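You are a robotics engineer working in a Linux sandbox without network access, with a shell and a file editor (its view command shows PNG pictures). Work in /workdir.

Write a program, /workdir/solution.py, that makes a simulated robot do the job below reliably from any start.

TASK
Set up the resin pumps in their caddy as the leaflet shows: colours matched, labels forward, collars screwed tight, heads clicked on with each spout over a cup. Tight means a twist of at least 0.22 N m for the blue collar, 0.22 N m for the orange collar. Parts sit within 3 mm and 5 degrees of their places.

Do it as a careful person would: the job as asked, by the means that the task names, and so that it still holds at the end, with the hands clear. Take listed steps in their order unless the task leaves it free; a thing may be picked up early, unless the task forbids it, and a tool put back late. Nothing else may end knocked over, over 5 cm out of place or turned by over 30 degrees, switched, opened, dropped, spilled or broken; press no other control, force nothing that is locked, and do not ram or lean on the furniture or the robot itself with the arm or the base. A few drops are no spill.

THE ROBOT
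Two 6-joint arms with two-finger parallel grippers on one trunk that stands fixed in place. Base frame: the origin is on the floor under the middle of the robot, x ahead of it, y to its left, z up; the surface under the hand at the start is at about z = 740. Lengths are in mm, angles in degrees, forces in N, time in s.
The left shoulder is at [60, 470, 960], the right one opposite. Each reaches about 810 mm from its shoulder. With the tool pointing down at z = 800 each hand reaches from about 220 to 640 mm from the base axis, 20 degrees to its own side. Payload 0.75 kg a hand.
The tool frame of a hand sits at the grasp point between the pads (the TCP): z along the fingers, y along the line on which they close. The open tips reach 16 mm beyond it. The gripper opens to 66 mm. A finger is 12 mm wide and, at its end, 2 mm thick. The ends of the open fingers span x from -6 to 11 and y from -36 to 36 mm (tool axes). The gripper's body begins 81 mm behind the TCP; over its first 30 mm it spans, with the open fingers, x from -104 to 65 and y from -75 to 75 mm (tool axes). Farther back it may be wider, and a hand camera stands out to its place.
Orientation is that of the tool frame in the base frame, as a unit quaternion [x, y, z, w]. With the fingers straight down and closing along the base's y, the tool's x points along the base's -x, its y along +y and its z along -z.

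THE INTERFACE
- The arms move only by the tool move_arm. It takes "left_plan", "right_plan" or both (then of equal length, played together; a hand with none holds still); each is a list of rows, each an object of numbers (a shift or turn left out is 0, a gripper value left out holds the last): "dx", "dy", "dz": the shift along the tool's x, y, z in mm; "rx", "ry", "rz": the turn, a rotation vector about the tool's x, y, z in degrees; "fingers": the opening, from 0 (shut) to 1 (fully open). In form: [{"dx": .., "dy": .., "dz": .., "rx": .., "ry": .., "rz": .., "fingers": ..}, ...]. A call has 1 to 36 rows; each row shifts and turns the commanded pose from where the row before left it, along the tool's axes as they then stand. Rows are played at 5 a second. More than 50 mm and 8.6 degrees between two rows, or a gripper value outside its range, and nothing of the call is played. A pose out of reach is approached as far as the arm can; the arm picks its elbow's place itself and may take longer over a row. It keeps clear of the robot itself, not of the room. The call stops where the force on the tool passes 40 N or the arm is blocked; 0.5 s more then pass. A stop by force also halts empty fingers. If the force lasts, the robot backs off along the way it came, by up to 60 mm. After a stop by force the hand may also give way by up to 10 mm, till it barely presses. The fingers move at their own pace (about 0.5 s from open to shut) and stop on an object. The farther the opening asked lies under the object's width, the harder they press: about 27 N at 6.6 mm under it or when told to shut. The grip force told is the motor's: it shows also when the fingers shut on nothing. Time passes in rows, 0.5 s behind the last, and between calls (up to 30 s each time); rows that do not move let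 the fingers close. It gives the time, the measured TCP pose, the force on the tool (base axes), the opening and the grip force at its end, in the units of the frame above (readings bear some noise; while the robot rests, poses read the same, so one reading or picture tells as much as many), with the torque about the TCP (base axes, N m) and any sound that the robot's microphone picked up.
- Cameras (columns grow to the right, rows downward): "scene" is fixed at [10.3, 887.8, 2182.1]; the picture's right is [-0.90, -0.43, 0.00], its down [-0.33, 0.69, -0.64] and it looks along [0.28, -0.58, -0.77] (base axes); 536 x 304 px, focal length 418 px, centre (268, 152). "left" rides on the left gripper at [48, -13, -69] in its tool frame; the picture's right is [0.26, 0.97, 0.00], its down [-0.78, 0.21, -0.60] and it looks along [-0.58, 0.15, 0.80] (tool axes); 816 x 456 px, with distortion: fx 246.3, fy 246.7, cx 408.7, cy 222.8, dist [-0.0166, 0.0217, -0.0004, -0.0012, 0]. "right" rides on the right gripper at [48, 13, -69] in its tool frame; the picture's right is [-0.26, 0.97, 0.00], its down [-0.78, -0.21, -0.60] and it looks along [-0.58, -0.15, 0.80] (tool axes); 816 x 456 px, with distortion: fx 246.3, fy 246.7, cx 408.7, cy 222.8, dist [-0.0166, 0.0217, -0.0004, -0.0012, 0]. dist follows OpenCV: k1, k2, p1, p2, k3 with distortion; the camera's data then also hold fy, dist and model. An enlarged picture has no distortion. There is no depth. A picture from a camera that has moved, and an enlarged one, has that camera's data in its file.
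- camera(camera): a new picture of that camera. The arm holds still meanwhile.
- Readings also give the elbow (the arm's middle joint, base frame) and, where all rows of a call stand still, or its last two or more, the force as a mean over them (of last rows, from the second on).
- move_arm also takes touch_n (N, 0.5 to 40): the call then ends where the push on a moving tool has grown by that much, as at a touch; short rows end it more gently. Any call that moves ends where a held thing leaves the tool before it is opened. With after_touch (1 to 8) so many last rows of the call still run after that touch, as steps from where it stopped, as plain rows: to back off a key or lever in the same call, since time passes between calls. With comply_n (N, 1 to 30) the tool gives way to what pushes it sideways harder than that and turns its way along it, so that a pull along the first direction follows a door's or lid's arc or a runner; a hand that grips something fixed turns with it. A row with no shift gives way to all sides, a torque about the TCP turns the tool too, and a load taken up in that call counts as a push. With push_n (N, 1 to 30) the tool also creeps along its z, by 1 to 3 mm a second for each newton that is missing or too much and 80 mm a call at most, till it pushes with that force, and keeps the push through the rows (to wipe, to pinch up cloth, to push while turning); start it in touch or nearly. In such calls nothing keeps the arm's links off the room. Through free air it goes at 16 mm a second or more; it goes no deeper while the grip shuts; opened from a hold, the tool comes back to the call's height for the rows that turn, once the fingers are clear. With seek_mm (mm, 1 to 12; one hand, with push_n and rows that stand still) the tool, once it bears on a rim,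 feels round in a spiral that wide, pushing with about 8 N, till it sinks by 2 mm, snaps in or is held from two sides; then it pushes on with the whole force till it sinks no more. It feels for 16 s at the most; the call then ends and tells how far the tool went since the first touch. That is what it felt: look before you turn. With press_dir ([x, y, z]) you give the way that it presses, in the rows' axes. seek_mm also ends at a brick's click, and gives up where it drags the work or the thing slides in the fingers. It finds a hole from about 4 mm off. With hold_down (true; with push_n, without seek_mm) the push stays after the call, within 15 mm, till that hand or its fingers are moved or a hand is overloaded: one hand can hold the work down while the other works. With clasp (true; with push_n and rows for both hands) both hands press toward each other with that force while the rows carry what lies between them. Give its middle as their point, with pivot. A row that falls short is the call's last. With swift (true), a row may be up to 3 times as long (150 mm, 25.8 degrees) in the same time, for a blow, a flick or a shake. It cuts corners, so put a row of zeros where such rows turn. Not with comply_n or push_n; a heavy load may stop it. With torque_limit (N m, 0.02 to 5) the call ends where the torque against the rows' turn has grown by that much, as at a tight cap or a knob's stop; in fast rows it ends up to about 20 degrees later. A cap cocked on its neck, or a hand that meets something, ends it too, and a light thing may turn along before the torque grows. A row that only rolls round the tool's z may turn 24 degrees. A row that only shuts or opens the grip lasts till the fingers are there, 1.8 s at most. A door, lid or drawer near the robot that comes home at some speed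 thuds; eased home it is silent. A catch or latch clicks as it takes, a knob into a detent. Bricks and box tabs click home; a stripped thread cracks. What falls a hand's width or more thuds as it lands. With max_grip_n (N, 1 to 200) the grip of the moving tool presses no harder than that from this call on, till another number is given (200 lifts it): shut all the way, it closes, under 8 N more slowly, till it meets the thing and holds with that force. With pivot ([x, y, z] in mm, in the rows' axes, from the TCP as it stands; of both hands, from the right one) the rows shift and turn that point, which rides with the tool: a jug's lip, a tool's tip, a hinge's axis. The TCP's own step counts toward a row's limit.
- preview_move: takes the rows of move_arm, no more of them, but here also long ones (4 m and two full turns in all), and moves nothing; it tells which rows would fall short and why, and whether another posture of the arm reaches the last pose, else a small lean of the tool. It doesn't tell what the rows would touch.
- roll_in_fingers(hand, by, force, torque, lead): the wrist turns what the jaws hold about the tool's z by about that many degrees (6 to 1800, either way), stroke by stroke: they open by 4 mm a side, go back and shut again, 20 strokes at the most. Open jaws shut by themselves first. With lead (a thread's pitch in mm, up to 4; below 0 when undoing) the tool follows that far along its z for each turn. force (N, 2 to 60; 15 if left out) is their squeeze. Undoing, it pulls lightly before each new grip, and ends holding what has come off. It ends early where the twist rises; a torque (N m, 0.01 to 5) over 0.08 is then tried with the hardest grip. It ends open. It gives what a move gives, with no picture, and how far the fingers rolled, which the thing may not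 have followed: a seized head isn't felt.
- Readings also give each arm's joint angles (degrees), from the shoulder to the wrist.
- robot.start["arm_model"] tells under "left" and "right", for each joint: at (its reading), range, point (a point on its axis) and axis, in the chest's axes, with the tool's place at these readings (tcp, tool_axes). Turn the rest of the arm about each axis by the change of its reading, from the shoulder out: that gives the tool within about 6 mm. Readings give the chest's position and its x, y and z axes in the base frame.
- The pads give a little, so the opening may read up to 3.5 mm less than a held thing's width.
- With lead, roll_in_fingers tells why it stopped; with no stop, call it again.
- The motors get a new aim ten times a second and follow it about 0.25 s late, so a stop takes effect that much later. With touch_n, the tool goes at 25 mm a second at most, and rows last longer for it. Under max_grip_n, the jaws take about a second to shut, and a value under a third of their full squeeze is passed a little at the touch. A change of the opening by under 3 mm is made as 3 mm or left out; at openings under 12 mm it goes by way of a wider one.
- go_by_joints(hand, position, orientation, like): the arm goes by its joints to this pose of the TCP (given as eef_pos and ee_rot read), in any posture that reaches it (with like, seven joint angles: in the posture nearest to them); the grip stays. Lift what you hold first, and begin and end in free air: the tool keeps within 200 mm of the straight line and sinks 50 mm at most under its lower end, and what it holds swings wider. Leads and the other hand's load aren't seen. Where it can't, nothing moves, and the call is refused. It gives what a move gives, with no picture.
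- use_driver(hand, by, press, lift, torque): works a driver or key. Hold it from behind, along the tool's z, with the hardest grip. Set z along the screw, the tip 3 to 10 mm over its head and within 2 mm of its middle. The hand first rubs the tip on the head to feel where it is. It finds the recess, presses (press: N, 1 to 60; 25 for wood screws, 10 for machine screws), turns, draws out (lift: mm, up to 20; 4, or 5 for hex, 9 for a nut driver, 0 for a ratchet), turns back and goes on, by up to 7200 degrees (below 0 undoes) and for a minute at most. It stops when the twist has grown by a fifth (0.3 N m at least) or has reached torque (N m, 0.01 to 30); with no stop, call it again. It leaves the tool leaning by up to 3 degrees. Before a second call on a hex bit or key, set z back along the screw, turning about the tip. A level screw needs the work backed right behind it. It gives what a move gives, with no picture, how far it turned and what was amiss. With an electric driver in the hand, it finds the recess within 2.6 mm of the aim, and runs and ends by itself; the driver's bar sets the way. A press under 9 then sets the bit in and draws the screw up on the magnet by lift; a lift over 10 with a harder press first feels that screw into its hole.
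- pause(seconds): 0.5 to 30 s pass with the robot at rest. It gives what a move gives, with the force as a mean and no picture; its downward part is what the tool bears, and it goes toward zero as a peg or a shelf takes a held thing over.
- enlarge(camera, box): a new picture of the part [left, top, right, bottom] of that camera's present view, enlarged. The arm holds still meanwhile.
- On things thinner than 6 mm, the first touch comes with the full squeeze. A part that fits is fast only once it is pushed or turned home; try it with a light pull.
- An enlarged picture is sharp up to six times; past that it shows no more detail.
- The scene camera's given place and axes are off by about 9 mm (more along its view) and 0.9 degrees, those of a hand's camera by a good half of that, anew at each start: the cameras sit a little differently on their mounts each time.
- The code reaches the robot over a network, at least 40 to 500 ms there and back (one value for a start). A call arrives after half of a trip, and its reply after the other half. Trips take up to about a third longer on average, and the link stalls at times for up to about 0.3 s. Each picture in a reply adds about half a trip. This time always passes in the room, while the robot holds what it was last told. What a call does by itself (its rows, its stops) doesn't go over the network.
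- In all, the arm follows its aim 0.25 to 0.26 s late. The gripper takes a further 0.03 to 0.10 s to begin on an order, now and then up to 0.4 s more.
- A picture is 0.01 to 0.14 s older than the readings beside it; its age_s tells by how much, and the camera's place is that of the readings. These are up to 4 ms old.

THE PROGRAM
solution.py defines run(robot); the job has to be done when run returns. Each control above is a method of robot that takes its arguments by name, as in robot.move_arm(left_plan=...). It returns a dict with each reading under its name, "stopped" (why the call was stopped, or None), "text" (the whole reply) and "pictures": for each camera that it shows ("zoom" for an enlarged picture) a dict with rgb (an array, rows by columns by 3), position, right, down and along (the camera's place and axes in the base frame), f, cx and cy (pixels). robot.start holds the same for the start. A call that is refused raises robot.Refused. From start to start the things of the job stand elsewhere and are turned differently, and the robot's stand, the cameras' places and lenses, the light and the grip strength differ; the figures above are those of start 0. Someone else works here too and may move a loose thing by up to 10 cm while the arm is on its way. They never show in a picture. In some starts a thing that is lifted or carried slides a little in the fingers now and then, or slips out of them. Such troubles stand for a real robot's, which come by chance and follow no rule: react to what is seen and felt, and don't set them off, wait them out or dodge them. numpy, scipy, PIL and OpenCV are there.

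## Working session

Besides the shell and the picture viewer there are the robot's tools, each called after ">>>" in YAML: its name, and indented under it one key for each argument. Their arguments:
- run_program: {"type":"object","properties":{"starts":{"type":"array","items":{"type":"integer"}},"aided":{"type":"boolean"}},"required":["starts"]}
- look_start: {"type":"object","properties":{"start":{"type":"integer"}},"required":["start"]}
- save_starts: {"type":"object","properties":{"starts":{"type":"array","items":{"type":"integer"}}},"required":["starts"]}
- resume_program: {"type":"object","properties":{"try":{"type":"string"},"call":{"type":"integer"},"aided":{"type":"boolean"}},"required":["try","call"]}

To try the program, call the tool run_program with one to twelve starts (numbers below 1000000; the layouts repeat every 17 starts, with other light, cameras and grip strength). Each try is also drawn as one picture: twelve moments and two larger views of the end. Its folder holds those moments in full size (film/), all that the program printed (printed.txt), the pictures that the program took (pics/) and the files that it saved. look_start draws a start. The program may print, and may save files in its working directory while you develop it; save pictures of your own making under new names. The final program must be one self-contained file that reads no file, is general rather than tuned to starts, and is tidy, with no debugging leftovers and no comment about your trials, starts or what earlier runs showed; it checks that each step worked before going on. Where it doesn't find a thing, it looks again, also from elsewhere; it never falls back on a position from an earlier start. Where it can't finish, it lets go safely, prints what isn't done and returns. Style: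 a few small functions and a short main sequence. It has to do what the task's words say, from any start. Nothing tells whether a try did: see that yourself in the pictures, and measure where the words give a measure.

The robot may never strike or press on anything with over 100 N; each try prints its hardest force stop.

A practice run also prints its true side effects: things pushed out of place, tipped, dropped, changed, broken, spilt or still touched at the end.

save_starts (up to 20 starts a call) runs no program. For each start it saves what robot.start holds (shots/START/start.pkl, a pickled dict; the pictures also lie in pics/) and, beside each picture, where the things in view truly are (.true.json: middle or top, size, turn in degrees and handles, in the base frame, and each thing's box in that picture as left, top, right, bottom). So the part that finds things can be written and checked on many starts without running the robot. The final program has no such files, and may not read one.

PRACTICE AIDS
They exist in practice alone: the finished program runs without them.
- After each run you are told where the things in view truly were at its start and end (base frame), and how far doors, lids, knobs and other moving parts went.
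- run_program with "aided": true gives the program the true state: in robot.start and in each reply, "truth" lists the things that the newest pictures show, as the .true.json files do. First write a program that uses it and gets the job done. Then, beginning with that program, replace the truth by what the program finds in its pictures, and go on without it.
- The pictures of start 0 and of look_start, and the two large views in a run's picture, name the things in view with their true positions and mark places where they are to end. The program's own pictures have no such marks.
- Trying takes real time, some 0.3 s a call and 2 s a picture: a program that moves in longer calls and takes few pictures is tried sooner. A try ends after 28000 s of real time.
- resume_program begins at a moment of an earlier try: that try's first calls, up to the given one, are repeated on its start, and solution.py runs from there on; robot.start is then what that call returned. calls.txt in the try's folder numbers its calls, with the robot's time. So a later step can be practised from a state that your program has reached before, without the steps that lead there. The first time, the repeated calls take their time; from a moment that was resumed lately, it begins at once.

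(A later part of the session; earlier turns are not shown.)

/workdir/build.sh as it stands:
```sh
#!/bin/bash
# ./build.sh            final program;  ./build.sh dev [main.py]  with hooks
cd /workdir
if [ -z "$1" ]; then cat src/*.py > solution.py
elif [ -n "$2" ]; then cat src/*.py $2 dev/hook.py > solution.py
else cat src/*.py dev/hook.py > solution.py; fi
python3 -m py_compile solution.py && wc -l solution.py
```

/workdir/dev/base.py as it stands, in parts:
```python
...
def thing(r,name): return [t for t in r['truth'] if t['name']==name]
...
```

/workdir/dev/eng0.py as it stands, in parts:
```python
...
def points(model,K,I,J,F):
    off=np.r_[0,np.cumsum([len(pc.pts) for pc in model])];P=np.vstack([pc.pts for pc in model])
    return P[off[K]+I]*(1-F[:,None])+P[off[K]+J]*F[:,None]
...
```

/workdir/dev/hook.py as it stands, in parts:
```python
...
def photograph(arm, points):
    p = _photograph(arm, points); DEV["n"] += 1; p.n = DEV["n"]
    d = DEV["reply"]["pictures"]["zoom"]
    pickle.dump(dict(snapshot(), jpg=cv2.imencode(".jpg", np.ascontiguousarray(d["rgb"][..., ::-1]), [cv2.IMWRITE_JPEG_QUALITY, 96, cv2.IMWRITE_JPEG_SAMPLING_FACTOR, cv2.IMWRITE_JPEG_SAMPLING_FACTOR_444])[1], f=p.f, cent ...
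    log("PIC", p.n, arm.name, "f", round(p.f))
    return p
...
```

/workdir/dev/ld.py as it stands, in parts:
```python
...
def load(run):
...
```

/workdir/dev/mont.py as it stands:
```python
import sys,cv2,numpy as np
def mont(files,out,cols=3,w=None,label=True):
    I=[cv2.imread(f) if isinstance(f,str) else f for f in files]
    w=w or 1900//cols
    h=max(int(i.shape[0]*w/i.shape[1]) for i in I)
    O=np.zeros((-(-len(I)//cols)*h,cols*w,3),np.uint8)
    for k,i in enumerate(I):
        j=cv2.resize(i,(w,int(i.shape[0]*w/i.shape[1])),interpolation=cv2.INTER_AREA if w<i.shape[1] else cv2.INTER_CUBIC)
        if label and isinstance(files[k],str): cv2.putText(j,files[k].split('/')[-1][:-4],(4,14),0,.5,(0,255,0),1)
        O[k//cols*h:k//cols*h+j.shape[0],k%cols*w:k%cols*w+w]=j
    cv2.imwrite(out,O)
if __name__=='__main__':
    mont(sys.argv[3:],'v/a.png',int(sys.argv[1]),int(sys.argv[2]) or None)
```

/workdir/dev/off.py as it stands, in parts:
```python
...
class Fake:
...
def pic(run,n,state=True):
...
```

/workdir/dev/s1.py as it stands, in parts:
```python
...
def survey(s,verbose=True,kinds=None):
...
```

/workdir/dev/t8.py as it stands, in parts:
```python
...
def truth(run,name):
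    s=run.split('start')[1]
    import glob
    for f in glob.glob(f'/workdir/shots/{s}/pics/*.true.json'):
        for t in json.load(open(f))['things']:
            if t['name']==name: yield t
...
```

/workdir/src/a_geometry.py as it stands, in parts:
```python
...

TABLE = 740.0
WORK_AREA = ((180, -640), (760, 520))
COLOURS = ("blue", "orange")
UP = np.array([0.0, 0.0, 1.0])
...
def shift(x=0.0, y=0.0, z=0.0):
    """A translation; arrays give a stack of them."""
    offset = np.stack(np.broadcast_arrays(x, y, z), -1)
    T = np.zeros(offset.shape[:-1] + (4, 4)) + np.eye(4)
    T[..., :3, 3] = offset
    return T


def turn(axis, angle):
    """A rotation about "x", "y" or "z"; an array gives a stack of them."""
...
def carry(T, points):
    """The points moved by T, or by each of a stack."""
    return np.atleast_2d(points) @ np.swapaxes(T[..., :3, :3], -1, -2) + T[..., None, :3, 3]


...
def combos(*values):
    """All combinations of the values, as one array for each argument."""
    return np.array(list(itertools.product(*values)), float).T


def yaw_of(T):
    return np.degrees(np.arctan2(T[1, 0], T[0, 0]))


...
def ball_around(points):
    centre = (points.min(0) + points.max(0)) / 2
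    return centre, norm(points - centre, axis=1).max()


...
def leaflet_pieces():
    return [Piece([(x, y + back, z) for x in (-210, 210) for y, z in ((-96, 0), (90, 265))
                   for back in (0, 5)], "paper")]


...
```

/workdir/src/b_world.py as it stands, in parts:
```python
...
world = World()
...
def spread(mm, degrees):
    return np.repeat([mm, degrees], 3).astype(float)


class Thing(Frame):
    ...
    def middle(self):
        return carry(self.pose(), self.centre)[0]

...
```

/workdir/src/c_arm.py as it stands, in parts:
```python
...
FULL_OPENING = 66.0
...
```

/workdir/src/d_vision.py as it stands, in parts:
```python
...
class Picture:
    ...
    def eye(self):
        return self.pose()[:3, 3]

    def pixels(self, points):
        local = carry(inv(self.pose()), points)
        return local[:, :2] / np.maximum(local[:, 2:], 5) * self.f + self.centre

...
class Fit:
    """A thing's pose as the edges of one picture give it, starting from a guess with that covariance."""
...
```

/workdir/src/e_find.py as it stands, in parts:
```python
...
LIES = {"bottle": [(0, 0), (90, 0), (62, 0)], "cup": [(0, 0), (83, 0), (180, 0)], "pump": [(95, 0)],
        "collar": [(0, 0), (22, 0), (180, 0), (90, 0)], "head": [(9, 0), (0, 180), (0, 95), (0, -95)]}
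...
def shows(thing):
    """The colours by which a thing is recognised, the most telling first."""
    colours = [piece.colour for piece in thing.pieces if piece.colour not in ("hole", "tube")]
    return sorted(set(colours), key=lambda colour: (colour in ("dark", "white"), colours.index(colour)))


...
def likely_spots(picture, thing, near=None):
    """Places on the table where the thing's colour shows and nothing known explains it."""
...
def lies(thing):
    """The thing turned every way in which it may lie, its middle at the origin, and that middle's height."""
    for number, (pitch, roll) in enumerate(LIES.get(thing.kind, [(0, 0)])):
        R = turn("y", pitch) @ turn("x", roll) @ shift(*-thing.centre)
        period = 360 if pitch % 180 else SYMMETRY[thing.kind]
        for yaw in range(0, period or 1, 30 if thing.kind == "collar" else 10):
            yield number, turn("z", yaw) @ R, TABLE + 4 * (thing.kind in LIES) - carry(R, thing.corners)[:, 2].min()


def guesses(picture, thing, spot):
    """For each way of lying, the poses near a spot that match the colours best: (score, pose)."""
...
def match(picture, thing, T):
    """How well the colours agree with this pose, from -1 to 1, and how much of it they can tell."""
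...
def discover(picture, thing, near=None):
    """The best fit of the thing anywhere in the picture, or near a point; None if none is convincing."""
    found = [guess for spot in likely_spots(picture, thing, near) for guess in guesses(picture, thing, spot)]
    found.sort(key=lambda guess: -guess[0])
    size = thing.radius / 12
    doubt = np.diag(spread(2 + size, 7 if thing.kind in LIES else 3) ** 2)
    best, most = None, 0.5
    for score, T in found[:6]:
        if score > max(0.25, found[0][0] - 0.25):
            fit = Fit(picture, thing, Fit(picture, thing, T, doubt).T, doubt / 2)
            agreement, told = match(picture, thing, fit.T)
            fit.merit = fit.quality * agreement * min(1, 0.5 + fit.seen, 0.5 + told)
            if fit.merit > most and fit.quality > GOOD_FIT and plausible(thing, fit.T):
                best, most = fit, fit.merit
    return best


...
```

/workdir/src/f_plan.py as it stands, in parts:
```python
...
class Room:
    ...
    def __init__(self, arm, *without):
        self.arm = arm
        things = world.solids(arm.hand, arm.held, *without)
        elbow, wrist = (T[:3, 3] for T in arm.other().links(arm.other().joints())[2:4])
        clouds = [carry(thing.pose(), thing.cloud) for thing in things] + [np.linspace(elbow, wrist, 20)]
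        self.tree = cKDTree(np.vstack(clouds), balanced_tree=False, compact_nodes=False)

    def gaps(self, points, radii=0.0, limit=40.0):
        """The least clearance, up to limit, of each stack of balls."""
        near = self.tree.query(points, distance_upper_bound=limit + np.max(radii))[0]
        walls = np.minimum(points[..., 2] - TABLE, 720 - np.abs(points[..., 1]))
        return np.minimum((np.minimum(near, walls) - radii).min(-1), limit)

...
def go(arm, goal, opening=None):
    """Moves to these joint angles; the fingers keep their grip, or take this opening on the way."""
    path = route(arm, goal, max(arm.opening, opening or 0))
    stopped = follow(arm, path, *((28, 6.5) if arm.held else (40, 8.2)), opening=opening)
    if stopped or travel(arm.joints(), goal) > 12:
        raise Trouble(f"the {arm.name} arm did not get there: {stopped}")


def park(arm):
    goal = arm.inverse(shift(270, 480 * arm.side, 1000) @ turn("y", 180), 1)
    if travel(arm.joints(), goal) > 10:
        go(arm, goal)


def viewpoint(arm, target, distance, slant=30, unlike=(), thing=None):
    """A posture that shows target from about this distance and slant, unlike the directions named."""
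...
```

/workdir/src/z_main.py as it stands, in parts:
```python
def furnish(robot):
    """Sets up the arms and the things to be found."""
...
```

View /workdir/v/a.png

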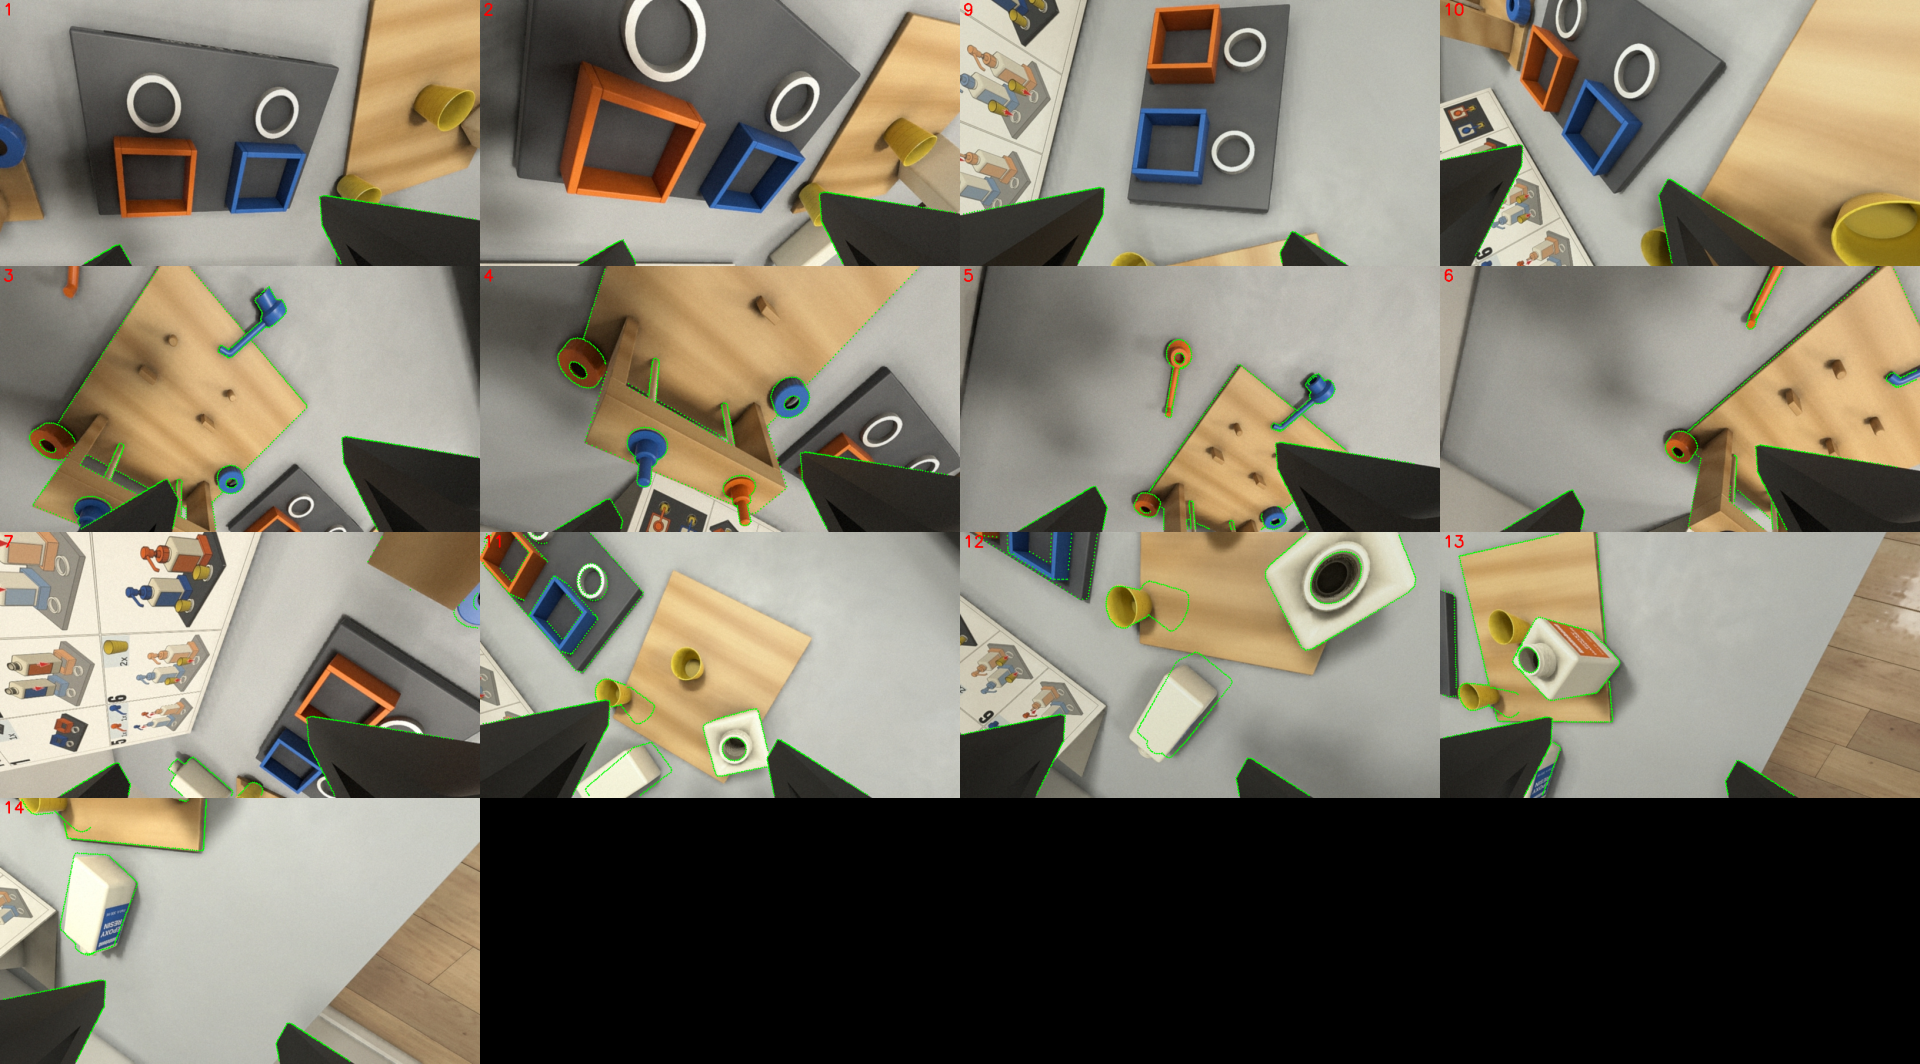

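```bash
cd /workdir/dev; cat > u1.py <<'E'
from off import *
for s in (22,17,19):
  furnish(Fake())
  for n in (1,2,9,10):
    p=pic(f'01[01]_start{s}',n,False);t=world.things[0]
    spots=likely_spots(p,t);print(s,n,spots,p.truth['pump caddy'][0]['centre'],p.truth['pump caddy'][0]['yaw'])
    found=sorted([g for sp in spots for g in guesses(p,t,sp)],key=lambda g:-g[0])
    for sc,T in found[:2]:
        doubt=np.diag(spread(2+t.radius/12,3)**2)
        f=Fit(p,t,Fit(p,t,T,doubt).T,doubt/2)
        print('   ',round(sc,2),T[:3,3],round(yaw_of(T)),'q',round(f.quality,2),'seen',round(f.seen,2),np.round(match(p,t,f.T),2)*100,f.T[:3,3])
E
python3 u1.py
```

```text
22 1 [array([562.7, -26.4, 760. ]), array([ 546.8, -259. ,  760. ])] [518.0, -95.0, 760.0] -90.0
    0.24 [ 608.7 -195.8  740. ] 90 q 0.32 seen 0.74 [26. 79.] [ 594.3 -200.   750.3]
    0.22 [613.3  30.5 740. ] 80 q 0.1 seen 0.94 [20. 89.] [604.2  21.7 728.8]
22 2 [array([555. , -33.3, 760. ])] [518.0, -95.0, 760.0] -90.0
    0.19 [535.5 -89.2 740. ] -80 q 0.83 seen 0.84 [55. 86.] [527.3 -98.3 737.1]
    0.18 [487.2 -33.2 740. ] -160 q 0.1 seen 0.7 [22. 74.] [489.4 -34.7 733.7]
22 9 [array([561.2, -49.8, 760. ])] [518.0, -95.0, 760.0] -90.0
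    0.39 [520.4 -98.2 740. ] -90 q 0.9 seen 1.0 [55. 96.] [522.3 -89.9 742.3]
    0.21 [593.3   7.3 740. ] 80 q 0.31 seen 0.72 [30. 72.] [586.2  14.8 746.3]
22 10 [array([561.1, -54.2, 760. ]), array([ 511.5, -255.6,  760. ])] [518.0, -95.0, 760.0] -90.0
    0.42 [519.7 -96.  740. ] -90 q 0.86 seen 0.87 [58. 93.] [521.5 -91.3 741.9]
    0.18 [544.1 -95.3 740. ] -110 q 0.21 seen 0.89 [23. 94.] [537.4 -93.1 741.5]
17 1 [array([ 541.8, -112.6,  760. ]), array([642.3, 154.1, 760. ])] [482.0, -96.0, 760.0] -165.0
    0.24 [555.1 -43.6 740. ] 100 q 0.27 seen 1.0 [22. 99.] [546.1 -51.3 750.6]
    0.2 [ 530.8 -172.3  740. ] -70 q 0.1 seen 0.97 [22. 94.] [ 526.9 -172.5  740.6]
17 2 [array([ 548.9, -119.8,  760. ]), array([713.1, 151.7, 760. ])] [482.0, -96.0, 760.0] -165.0
    0.2 [586.8 -42.4 740. ] 90 q 0.06 seen 0.98 [-3. 97.] [593.1 -55.7 737.6]
    0.15 [ 627.7 -157.6  740. ] 0 q 0.09 seen 0.98 [-5. 97.] [ 623.5 -143.6  735.8]
17 9 [array([ 556.3, -141.4,  760. ])] [482.0, -96.0, 760.0] -165.0
    0.21 [ 538.1 -202.8  740. ] -70 q 0.19 seen 0.62 [21. 62.] [ 541.2 -197.   737.9]
    0.16 [ 621.5 -152.6  740. ] 10 q 0.11 seen 0.93 [14. 93.] [ 608.  -142.9  745.6]
17 10 [array([ 560.7, -153.3,  760. ])] [482.0, -96.0, 760.0] -165.0
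    0.16 [ 543.  -210.1  740. ] -70 q 0.25 seen 0.82 [ 2. 85.] [ 541.6 -199.9  743.2]
    0.15 [ 605.9 -206.5  740. ] -20 q 0.14 seen 0.89 [-1. 89.] [ 610.3 -207.7  733.3]
19 1 [array([694.3, -28.2, 760. ]), array([ 503.5, -321.7,  760. ])] [625.0, -94.0, 760.0] -103.0
    0.25 [746.4  15.5 740. ] 70 q 0.26 seen 0.76 [28. 75.] [735.5  10.6 739.1]
    0.25 [641.2 -71.8 740. ] -110 q 0.92 seen 0.99 [66. 99.] [630.3 -86.1 747.8]
19 2 [array([703.3, -34.1, 760. ])] [625.0, -94.0, 760.0] -103.0
    0.23 [651.6 -73.2 740. ] -110 q 0.84 seen 0.76 [61. 79.] [638.2 -98.9 748.2]
    0.21 [740.2 -87.5 740. ] -20 q 0.39 seen 0.56 [35. 62.] [724.8 -98.5 750.1]
19 9 [array([685.6, -78.1, 760. ])] [625.0, -94.0, 760.0] -103.0
    0.37 [ 629.9 -107.6  740. ] -100 q 0.84 seen 0.88 [58. 87.] [617.3 -94.  762. ]
    0.16 [758.5 -28.2 740. ] 90 q 0.11 seen 0.5 [34. 51.] [762.3 -29.4 745.9]
19 10 [array([692.3, -65.7, 760. ]), array([ 635.8, -526.7,  760. ])] [625.0, -94.0, 760.0] -103.0
    0.39 [ 630.4 -102.2  740. ] -100 q 0.85 seen 0.96 [63. 94.] [614.8 -84.9 758.8]
    0.24 [ 601.3 -215.2  740. ] -40 q 0.11 seen 0.89 [-7. 89.] [ 610.3 -215.   741.2]
```

```bash
cd /workdir/dev; cat > u2.py <<'E'
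from off import *
import json
for s in range(17):
    ts={}
    for f in glob.glob(f'/workdir/shots/{s}/**/*.true.json',recursive=True):
        d=json.load(open(f));d=d if isinstance(d,list) else d.get('things',d)
        for t in d: ts[t['name']]=t
    l=ts.get('leaflet');print(s,l and (l['centre'],l['size'],l['yaw'],l['tilt']),ts['pump caddy']['centre'], [k for k in ts if k not in ('leaflet','pump caddy')] if s==0 else '')
E
python3 u2.py; python3 - <<'E'
import sys;sys.path.insert(0,'/workdir/dev')
from off import *
mont([pic(f'01[01]_start{s}',n,False).im for s,n in((17,7),(18,7),(19,7),(32,7),(32,14),(17,8))],'/workdir/v/a.png',3,600)
E
```

```text
0 None [482.0, -96.0, 760.0] ['square resin bottle', 'blue pump', 'dosing cup', 'square hardener bottle', 'orange pump', 'blue collar', 'blue pump head', 'orange collar', 'orange pump head', 'bottle board', 'pump board']
1 None [535.0, -86.0, 760.0] 
2 None [625.0, -94.0, 760.0] 
3 None [537.0, -101.0, 760.0] 
4 None [536.0, -50.0, 760.0] 
5 None [518.0, -95.0, 760.0] 
6 None [576.0, -98.0, 760.0] 
7 None [518.0, -95.0, 760.0] 
8 None [518.0, -95.0, 760.0] 
9 None [584.0, -39.0, 760.0] 
10 None [547.0, -99.0, 760.0] 
11 ([762.0, -18.0, 873.0], [420.0, 193.0, 265.0], -89.0, 0) [570.0, -106.0, 760.0] 
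12 None [535.0, -36.0, 760.0] 
13 None [541.0, -92.0, 760.0] 
14 None [564.0, -98.0, 760.0] 
15 None [517.0, -94.0, 760.0] 
16 None [503.0, -78.0, 760.0] 
```

View /workdir/v/a.png

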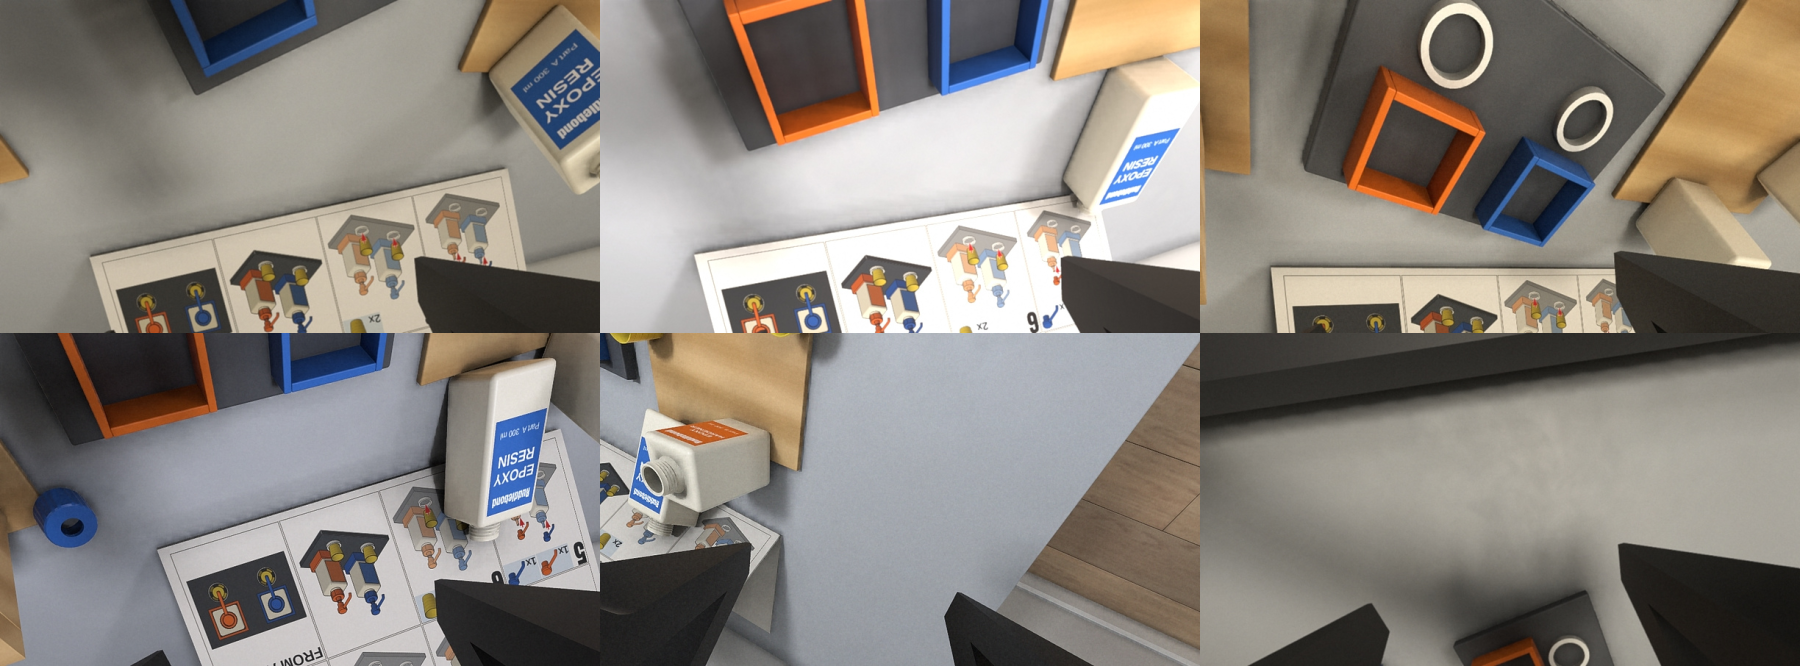

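```bash
cd /workdir/dev; python3 - <<'E'
from off import *
for s in range(17,34):
    p=pic(f'01[01]_start{s}',14,False);l=p.truth.get('leaflet');print(s,l and (l[0]['centre'],l[0]['yaw']),end=' | ')
print(p.truth.keys()); print(l)
E
```

```text
17 ([830.0, -51.0, 873.0], -90.0) | 18 ([822.0, -73.0, 873.0], -99.0) | 19 ([863.0, -29.0, 873.0], -89.0) | 20 ([774.0, -50.0, 873.0], -85.0) | 21 ([797.0, -102.0, 873.0], -92.0) | 22 ([795.0, -140.0, 873.0], -95.0) | 23 ([804.0, -104.0, 873.0], -92.0) | 24 ([818.0, -107.0, 873.0], -90.0) | 25 ([801.0, -29.0, 873.0], -83.0) | 26 ([854.0, -15.0, 873.0], -86.0) | 27 ([779.0, -28.0, 873.0], -84.0) | 28 ([762.0, -18.0, 873.0], -89.0) | 29 ([809.0, -8.0, 873.0], -85.0) | 30 ([817.0, -141.0, 873.0], -91.0) | 31 ([805.0, -53.0, 873.0], -88.0) | 32 ([791.0, 21.0, 873.0], -91.0) | 33 ([795.0, 5.0, 873.0], -88.0) | dict_keys(['orange pump', 'pump board', 'blue pump', 'bottle board', 'blue pump head', 'orange pump head', 'square resin bottle', 'dosing cup', 'square hardener bottle', 'blue collar', 'pump caddy', 'orange collar', 'leaflet'])
[{'name': 'leaflet', 'centre': [795.0, 5.0, 873.0], 'size': [420.0, 193.0, 265.0], 'yaw': -88.0, 'tilt': 0, 'foot_top_z': [740.0, 1005.0]}]
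```

```bash
cd /workdir; python3 - <<'E'
import re
p='src/e_find.py';s=open(p).read()
s=s.replace('''    """The thing turned every way in which it may lie, its middle at the origin, and that middle's height."""
    for number, (pitch, roll) in enumerate(LIES.get(thing.kind, [(0, 0)])):
        R = turn("y", pitch) @ turn("x", roll) @ shift(*-thing.centre)''','''    """The thing turned every way in which it may lie about its most telling part, and that part's height."""
    telling = np.vstack([piece.corners for piece in thing.pieces if piece.colour == shows(thing)[0]])
    for number, (pitch, roll) in enumerate(LIES.get(thing.kind, [(0, 0)])):
        R = turn("y", pitch) @ turn("x", roll) @ shift(*-ball_around(telling)[0])''')
s=s.replace('''fit.merit = fit.quality * agreement * min(1, 0.5 + fit.seen, 0.5 + told)''','''fit.merit = fit.quality * np.sqrt(max(agreement, 0)) * min(1, 0.3 + fit.seen, 0.3 + told)''').replace("best, most = None, 0.5","best, most = None, 0.6")
open(p,'w').write(s)
E
cd dev; cat > u3.py <<'E'
from s1 import *
ims=[]
for s,ns in((22,(7,12)),(32,(7,14)),(28,(7,14))):
    survey(s,False,('caddy',))
    l=world.things[1]
    for n in ns:
        p=pic(f'01[01]_start{s}',n,False);t=p.truth['leaflet'][0];c=p.truth['pump caddy'][0]
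        off=world.things[0].middle()-c['centre']
        T=shift(*(np.array(t['centre'][:2])+off[:2]),740)@turn('z',t['yaw'])
        im=p.im.copy()
        for a,b in [((-210,-96.5,0),(210,-96.5,0)),((-210,96.5,0),(-210,-96.5,0)),((210,96.5,0),(210,-96.5,0)),((-210,-96.5,0),(-210,96.5,265)),((210,-96.5,0),(210,96.5,265)),((-210,96.5,265),(210,96.5,265))]:
            for u in p.pixels(carry(T,np.linspace(a,b,60))): cv2.circle(im,(int(np.clip(u[0],-9,2000)),int(np.clip(u[1],-9,2000))),2,(0,255,0),-1)
        ims.append(im)
mont(ims,'/workdir/v/a.png',3,620)
E
python3 u3.py
```

```text
22 | ['hand 0.97', 'hand 1.00']
32 | ['hand 0.95', 'hand 1.00']
28 | ['hand 0.99', 'hand 1.00'] | caddy          1 m0.74 q0.92    err [ 5.6 -5.5 -0. ] tilt 0/0 yaw -90/-90
```

View /workdir/v/a.png

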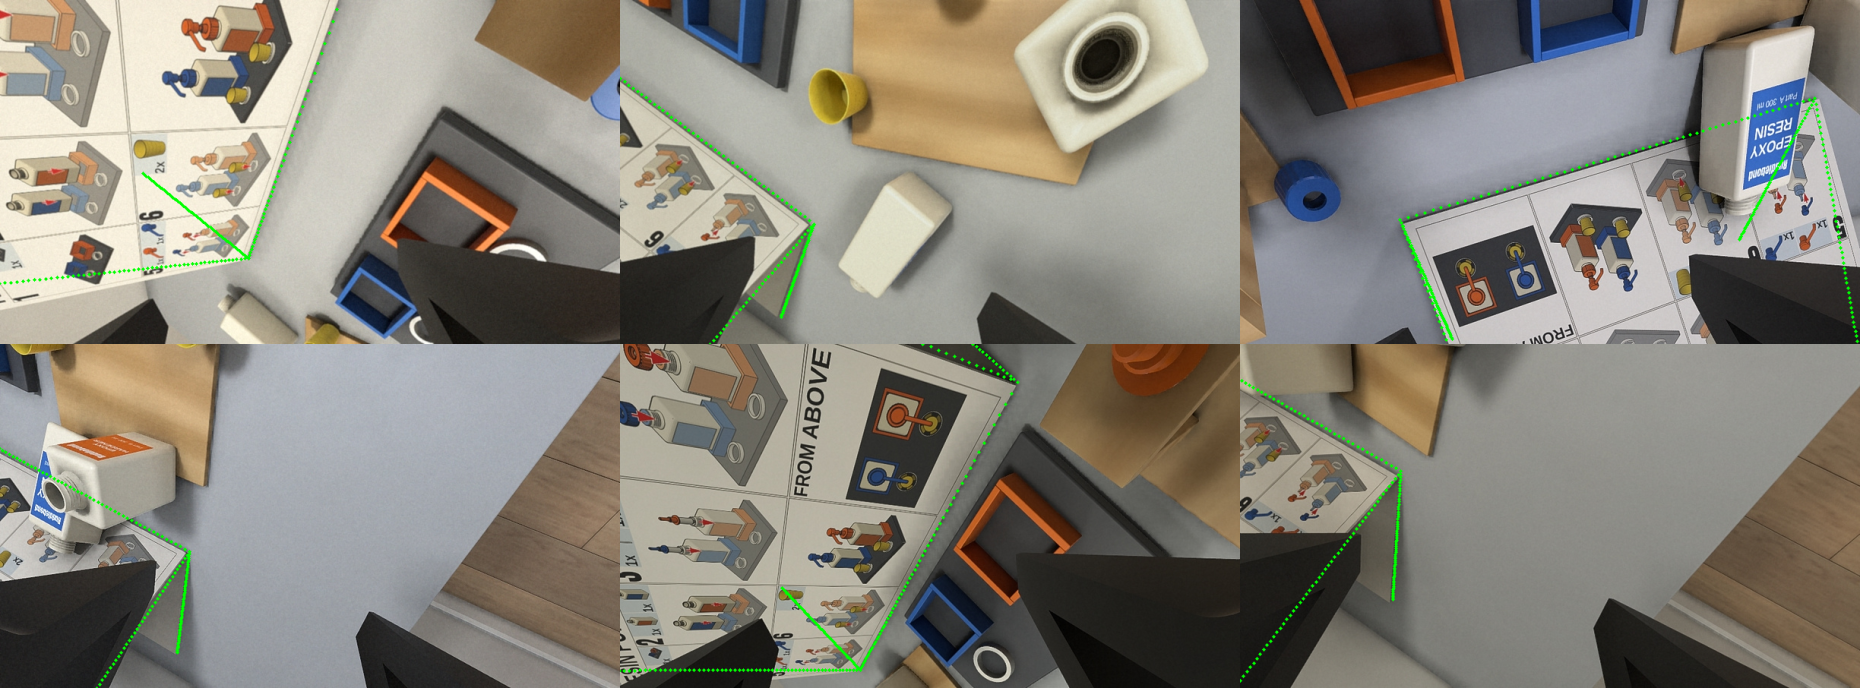

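```bash
cd /workdir/dev; sed -i 's/((-210,-96.5,0),(-210,96.5,265)),((210,-96.5,0),(210,96.5,265)),((-210,96.5,265),(210,96.5,265))/((-210,-96.5,0),(-210,37,265)),((210,-96.5,0),(210,37,265)),((-210,37,265),(210,37,265)),((-210,-96.5,0),(-210,0,265)),((-210,96.5,0),(-210,37,265))/; s/((22,(7,12)),(32,(7,14)),(28,(7,14)))/((22,(7,12)),(28,(7,14)))/; s/,3,620/,2,620/' u3.py; python3 u3.py
```

```text
22 | ['hand 0.97', 'hand 1.00']
28 | ['hand 0.99', 'hand 1.00'] | caddy          1 m0.74 q0.92    err [ 5.6 -5.5 -0. ] tilt 0/0 yaw -90/-90
```

View /workdir/v/a.png

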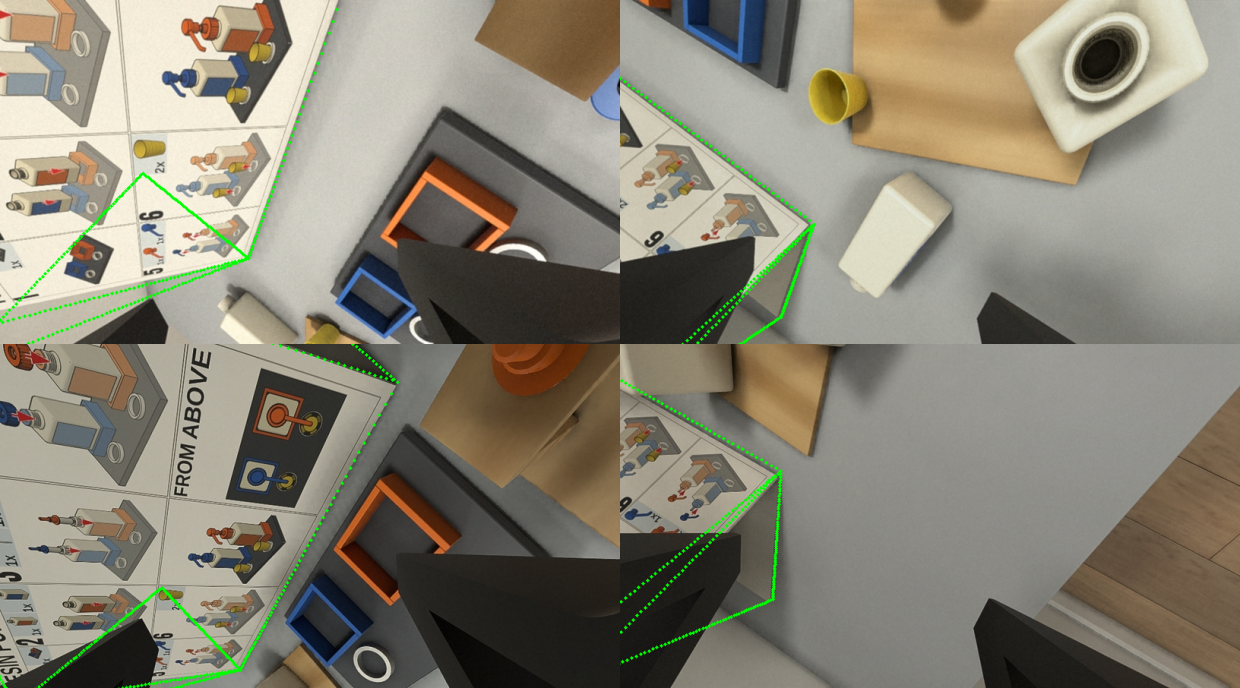

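View /workdir/start0/pics/000_scene.png

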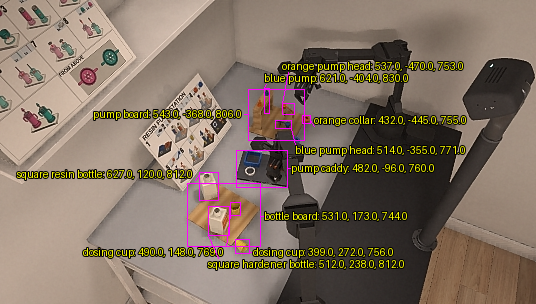

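```bash
cd /workdir/dev; python3 - <<'E'
from s1 import *
ims=[]
for s in (17,22):
    survey(s,False,('caddy',))
    p=pic(f'01[01]_start{s}',8,False);im=p.im.copy();print(p.eye())
    for x in (100,150,200):
      for z,c in ((740,(0,255,0)),(760,(0,0,255))):
        for u in p.pixels(np.linspace((x,-400,z),(x,200,z),60)): cv2.circle(im,(int(np.clip(u[0],-9,2000)),int(np.clip(u[1],-9,2000))),2,c,-1)
    ims.append(im)
mont(ims,'/workdir/v/a.png',2,620)
E
```

```text
17 | ['hand 0.84', 'hand 0.81']
[ 249.8 -107.3 1065.5]
22 | ['hand 0.97', 'hand 1.00']
[ 326.8 -175.8 1057.1]
```

View /workdir/v/a.png

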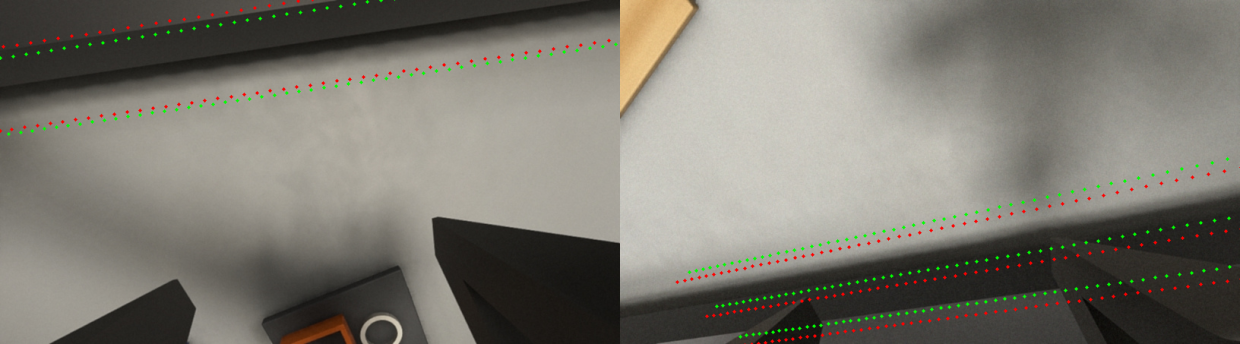

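```bash
cd /workdir; python3 - <<'E'
p='src/a_geometry.py';s=open(p).read()
s=s.replace('''((-96, 0), (90, 265))
                   for back in (0, 5)], "paper")]''','''((-96.5, 0), (45, 263))
                   for back in (0, 3)], "paper")]''')
s=s.replace('''TABLE = 740.0
''','''TABLE = 740.0
STAND_FRONT, STAND_TOP = 180.0, 835.0
''')
open(p,'w').write(s)
p='src/f_plan.py';s=open(p).read()
s=s.replace('''        self.tree = cKDTree(np.vstack(clouds), balanced_tree=False, compact_nodes=False)
''','''        self.tree = cKDTree(np.vstack(clouds), balanced_tree=False, compact_nodes=False)
        surveyed = all(thing.known for thing in world.things if thing.kind in ("rack", "bottle"))
        self.floor = TABLE if surveyed else TABLE + 165
''')
s=s.replace('''        walls = np.minimum(points[..., 2] - TABLE, 720 - np.abs(points[..., 1]))
        return np.minimum((np.minimum(near, walls) - radii).min(-1), limit)''','''        x, y, z = np.moveaxis(points, -1, 0)
        fixed = np.minimum(np.minimum(z - self.floor, 720 - np.abs(y)), np.maximum(x - STAND_FRONT, z - STAND_TOP))
        return np.minimum((np.minimum(near, fixed) - radii).min(-1), limit)''')
open(p,'w').write(s)
E
cat > dev/m_survey.py <<'E'

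def run(robot):
    furnish(robot)
    left, right = world.arms
    park(left)
    for arm, spots in ((right, [(640, -60, 470, 50, 500), (540, -70, 330, 20, 170), (540, -70, 300, 55, 170), (480, -330, 330, 20, 170), (560, -480, 330, 20, 170)]),
                       (left, [(640, -60, 470, 50, 500), (540, -70, 330, 20, 170), (540, -70, 300, 55, 170), (480, 200, 350, 20, 170), (630, 230, 350, 30, 170)])):
        for x, y, d, s, r in spots:
            target = np.array([x, y, TABLE + 10])
            go(arm, viewpoint(arm, target, d, s), FULL_OPENING)
            photograph(arm, target + combos((-r, r), (-r, r), (0,)).T)
        park(arm)
E
./build.sh dev dev/m_survey.py
```

```text
1164 solution.py
```

>>> run_program:
  starts: [17,18,19,22,28,32]
  aided: true

```text
start 17: the program ran to its end; ended at 36 s after 23 calls; force stops 0; side effects: none; picture: runs/012_start17/film.png
truly, at the start (base frame, mm): pump caddy middle [482.0, -96.0, 760.0], turned -165.0 degrees; square resin bottle middle [627.0, 120.0, 812.0], turned -43.0 degrees; blue pump middle [621.0, -404.0, 830.0], turned -87.0 degrees; dosing cup middle [490.0, 148.0, 769.0], turned -107.0 degrees; square hardener bottle middle [512.0, 238.0, 812.0], turned -83.0 degrees; orange pump middle [616.0, -324.0, 830.0], turned -87.0 degrees; dosing cup middle [399.0, 272.0, 756.0], turned 65.0 degrees; blue collar middle [421.0, -298.0, 754.0], turned 157.0 degrees; blue pump head middle [514.0, -355.0, 771.0], turned 93.0 degrees; orange collar middle [432.0, -445.0, 755.0], turned 174.0 degrees; orange pump head middle [537.0, -470.0, 753.0], turned -111.0 degrees; pump board middle [543.0, -368.0, 806.0], turned -87.0 degrees; bottle board middle [531.0, 173.0, 744.0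], turned -97.0 degrees
truly, at the end (base frame, mm): pump caddy middle [482.0, -96.0, 760.0], turned -165.0 degrees; square resin bottle middle [627.0, 120.0, 812.0], turned -43.0 degrees; blue pump middle [621.0, -404.0, 830.0], turned -87.0 degrees; dosing cup middle [490.0, 148.0, 769.0], turned -107.0 degrees; square hardener bottle middle [512.0, 238.0, 812.0], turned -83.0 degrees; orange pump middle [616.0, -324.0, 830.0], turned -87.0 degrees; dosing cup middle [399.0, 272.0, 756.0], turned 65.0 degrees; blue collar middle [421.0, -298.0, 754.0], turned 157.0 degrees; blue pump head middle [514.0, -355.0, 771.0], turned 93.0 degrees; orange collar middle [432.0, -445.0, 755.0], turned 174.0 degrees; orange pump head middle [537.0, -470.0, 753.0], turned -111.0 degrees; pump board middle [543.0, -368.0, 806.0], turned -87.0 degrees

start 18: the program ran to its end; ended at 39 s after 23 calls; force stops 0; side effects: none; picture: runs/012_start18/film.png
truly, at the start (base frame, mm): pump caddy middle [535.0, -86.0, 760.0], turned -87.0 degrees; square resin bottle middle [691.0, 128.0, 768.0], turned -94.0 degrees; blue pump middle [540.0, -423.0, 830.0], turned -98.0 degrees; dosing cup middle [372.0, 95.0, 756.0], turned 79.0 degrees; square hardener bottle middle [417.0, 208.0, 812.0], turned 36.0 degrees; orange pump middle [551.0, -343.0, 830.0], turned -98.0 degrees; dosing cup middle [494.0, 193.0, 769.0], turned 168.0 degrees; blue collar middle [495.0, -413.0, 757.0], turned -9.0 degrees; blue pump head middle [327.0, -396.0, 753.0], turned -77.0 degrees; orange collar middle [400.0, -319.0, 757.0], turned 132.0 degrees; orange pump head middle [399.0, -522.0, 752.0], turned -107.0 degrees; pump board middle [471.0, -373.0, 806.0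], turned -98.0 degrees; bottle board middle [516.0, 150.0, 744.0], turned -91.0 degrees
truly, at the end (base frame, mm): pump caddy middle [535.0, -86.0, 760.0], turned -87.0 degrees; square resin bottle middle [691.0, 128.0, 768.0], turned -94.0 degrees; blue pump middle [540.0, -423.0, 830.0], turned -98.0 degrees; dosing cup middle [372.0, 95.0, 756.0], turned 79.0 degrees; square hardener bottle middle [417.0, 208.0, 812.0], turned 36.0 degrees; orange pump middle [551.0, -343.0, 830.0], turned -98.0 degrees; dosing cup middle [494.0, 193.0, 769.0], turned 168.0 degrees; blue collar middle [495.0, -413.0, 757.0], turned -9.0 degrees; blue pump head middle [327.0, -396.0, 753.0], turned -77.0 degrees; orange collar middle [400.0, -319.0, 757.0], turned 132.0 degrees; orange pump head middle [399.0, -522.0, 752.0], turned -107.0 degrees; pump board middle [471.0, -373.0, 806.0], turned -98.0 degrees

start 19: the program ran to its end; ended at 44 s after 23 calls; force stops 0; side effects: none; picture: runs/012_start19/film.png
truly, at the start (base frame, mm): pump caddy middle [625.0, -94.0, 760.0], turned -103.0 degrees; square resin bottle middle [670.0, 126.0, 812.0], turned 176.0 degrees; blue pump middle [642.0, -388.0, 830.0], turned -93.0 degrees; dosing cup middle [456.0, 58.0, 769.0], turned -93.0 degrees; square hardener bottle middle [610.0, 238.0, 812.0], turned -111.0 degrees; orange pump middle [647.0, -308.0, 830.0], turned -93.0 degrees; dosing cup middle [497.0, 142.0, 769.0], turned 81.0 degrees; blue collar middle [634.0, -446.0, 757.0], turned 133.0 degrees; blue pump head middle [501.0, -327.0, 758.0], turned -123.0 degrees; orange collar middle [458.0, -250.0, 754.0], turned -85.0 degrees; orange pump head middle [558.0, -413.0,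 758.0], turned 108.0 degrees; pump board middle [570.0, -343.0, 806.0], turned -93.0 degrees; bottle board middle [562.0, 154.0, 744.0], turned -90.0 degrees
truly, at the end (base frame, mm): pump caddy middle [625.0, -94.0, 760.0], turned -103.0 degrees; square resin bottle middle [670.0, 126.0, 812.0], turned 176.0 degrees; blue pump middle [642.0, -388.0, 830.0], turned -93.0 degrees; dosing cup middle [456.0, 58.0, 769.0], turned -93.0 degrees; square hardener bottle middle [610.0, 238.0, 812.0], turned -111.0 degrees; orange pump middle [647.0, -308.0, 830.0], turned -93.0 degrees; dosing cup middle [497.0, 142.0, 769.0], turned 81.0 degrees; blue collar middle [634.0, -446.0, 757.0], turned 133.0 degrees; blue pump head middle [501.0, -327.0, 758.0], turned -123.0 degrees; orange collar middle [458.0, -250.0, 754.0], turned -85.0 degrees; orange pump head middle [558.0, -413.0, 758.0], turned 108.0 degrees; pump board middle [570.0, -343.0, 806.0], turned -93.0 degrees

start 22: the program ran to its end; ended at 36 s after 23 calls; force stops 0; side effects: none; picture: runs/012_start22/film.png
truly, at the start (base frame, mm): pump caddy middle [518.0, -95.0, 760.0], turned -90.0 degrees; square resin bottle middle [664.0, 181.0, 768.0], turned -8.0 degrees; blue pump middle [570.0, -397.0, 830.0], turned -88.0 degrees; dosing cup middle [460.0, 141.0, 769.0], turned 104.0 degrees; square hardener bottle middle [470.0, 251.0, 812.0], turned -117.0 degrees; orange pump middle [568.0, -317.0, 830.0], turned -88.0 degrees; dosing cup middle [563.0, 91.0, 769.0], turned 45.0 degrees; blue collar middle [520.0, -268.0, 757.0], turned -35.0 degrees; blue pump head middle [378.0, -377.0, 752.0], turned 174.0 degrees; orange collar middle [609.0, -450.0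, 754.0], turned 21.0 degrees; orange pump head middle [441.0, -513.0, 752.0], turned -67.0 degrees; bottle board middle [467.0, 161.0, 744.0], turned -71.0 degrees; pump board middle [494.0, -359.0, 806.0], turned -88.0 degrees
truly, at the end (base frame, mm): pump caddy middle [518.0, -95.0, 760.0], turned -90.0 degrees; square resin bottle middle [664.0, 181.0, 768.0], turned -8.0 degrees; blue pump middle [570.0, -397.0, 830.0], turned -88.0 degrees; dosing cup middle [460.0, 141.0, 769.0], turned 104.0 degrees; square hardener bottle middle [470.0, 251.0, 812.0], turned -117.0 degrees; orange pump middle [568.0, -317.0, 830.0], turned -88.0 degrees; dosing cup middle [563.0, 91.0, 769.0], turned 45.0 degrees; blue collar middle [520.0, -268.0, 757.0], turned -35.0 degrees; blue pump head middle [378.0, -377.0, 752.0], turned 174.0 degrees; orange collar middle [609.0, -450.0, 754.0], turned 21.0 degrees; orange pump head middle [441.0, -513.0, 752.0], turned -67.0 degrees; pump board middle [494.0, -359.0, 806.0], turned -88.0 degrees

start 28: the program ran to its end; ended at 37 s after 23 calls; force stops 0; side effects: none; picture: runs/012_start28/film.png
truly, at the start (base frame, mm): pump caddy middle [570.0, -106.0, 760.0], turned -90.0 degrees; square resin bottle middle [579.0, 102.0, 812.0], turned -85.0 degrees; blue pump middle [595.0, -378.0, 830.0], turned -85.0 degrees; dosing cup middle [474.0, 111.0, 769.0], turned -56.0 degrees; square hardener bottle middle [495.0, 236.0, 812.0], turned 156.0 degrees; orange pump middle [588.0, -298.0, 830.0], turned -85.0 degrees; dosing cup middle [415.0, 212.0, 769.0], turned -12.0 degrees; blue collar middle [402.0, -257.0, 754.0], turned -13.0 degrees; blue pump head middle [368.0, -458.0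, 752.0], turned -138.0 degrees; orange collar middle [602.0, -443.0, 755.0], turned 12.0 degrees; orange pump head middle [515.0, -401.0, 769.0], turned -64.0 degrees; bottle board middle [507.0, 137.0, 744.0], turned -94.0 degrees; pump board middle [516.0, -344.0, 806.0], turned -85.0 degrees
truly, at the end (base frame, mm): pump caddy middle [570.0, -106.0, 760.0], turned -90.0 degrees; square resin bottle middle [579.0, 102.0, 812.0], turned -85.0 degrees; blue pump middle [595.0, -378.0, 830.0], turned -85.0 degrees; dosing cup middle [474.0, 111.0, 769.0], turned -56.0 degrees; square hardener bottle middle [495.0, 236.0, 812.0], turned 156.0 degrees; orange pump middle [588.0, -298.0, 830.0], turned -85.0 degrees; dosing cup middle [415.0, 212.0, 769.0], turned -12.0 degrees; blue collar middle [402.0, -257.0, 754.0], turned -13.0 degrees; blue pump head middle [368.0, -458.0, 752.0], turned -138.0 degrees; orange collar middle [602.0, -443.0, 755.0], turned 12.0 degrees; orange pump head middle [515.0, -401.0, 769.0], turned -64.0 degrees; pump board middle [516.0, -344.0, 806.0], turned -85.0 degrees

start 32: the program ran to its end; ended at 39 s after 23 calls; force stops 0; side effects: none; picture: runs/012_start32/film.png
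truly, at the start (base frame, mm): pump caddy middle [517.0, -94.0, 760.0], turned -91.0 degrees; square resin bottle middle [668.0, 106.0, 791.0], turned -91.0 degrees; blue pump middle [603.0, -383.0, 830.0], turned -90.0 degrees; dosing cup middle [484.0, 243.0, 769.0], turned -18.0 degrees; square hardener bottle middle [614.0, 188.0, 812.0], turned -86.0 degrees; orange pump middle [602.0, -303.0, 830.0], turned -90.0 degrees; dosing cup middle [531.0, 63.0, 769.0], turned -89.0 degrees; blue collar middle [635.0, -234.0, 753.0], turned -159.0 degrees; blue pump head middle [357.0, -311.0, 752.0], turned 144.0 degrees; orange collar middle [592.0, -436.0, 757.0], turned 109.0 degrees; orange pump head middle [505.0, -456.0, 752.0], turned 31.0 degrees; pump board middle [528.0, -343.0, 806.0], turned -90.0 degrees; bottle board middle [505.0, 146.0, 744.0], turned -88.0 degrees
truly, at the end (base frame, mm): pump caddy middle [517.0, -94.0, 760.0], turned -91.0 degrees; square resin bottle middle [668.0, 106.0, 791.0], turned -91.0 degrees; blue pump middle [603.0, -383.0, 830.0], turned -90.0 degrees; dosing cup middle [484.0, 243.0, 769.0], turned -18.0 degrees; square hardener bottle middle [614.0, 188.0, 812.0], turned -86.0 degrees; orange pump middle [602.0, -303.0, 830.0], turned -90.0 degrees; dosing cup middle [531.0, 63.0, 769.0], turned -89.0 degrees; blue collar middle [635.0, -234.0, 753.0], turned -159.0 degrees; blue pump head middle [357.0, -311.0, 752.0], turned 144.0 degrees; orange collar middle [592.0, -436.0, 757.0], turned 109.0 degrees; orange pump head middle [505.0, -456.0, 752.0], turned 31.0 degrees; pump board middle [528.0, -343.0, 806.0], turned -90.0 degrees
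```

```bash
cd /workdir/dev; python3 - <<'E'
from off import *
mont([pic(f'012_start{s}',n).im for n in (1,6) for s in (17,18,19,22,28,32)],'/workdir/v/a.png',3,520)
E
```

```text
(no output)
```

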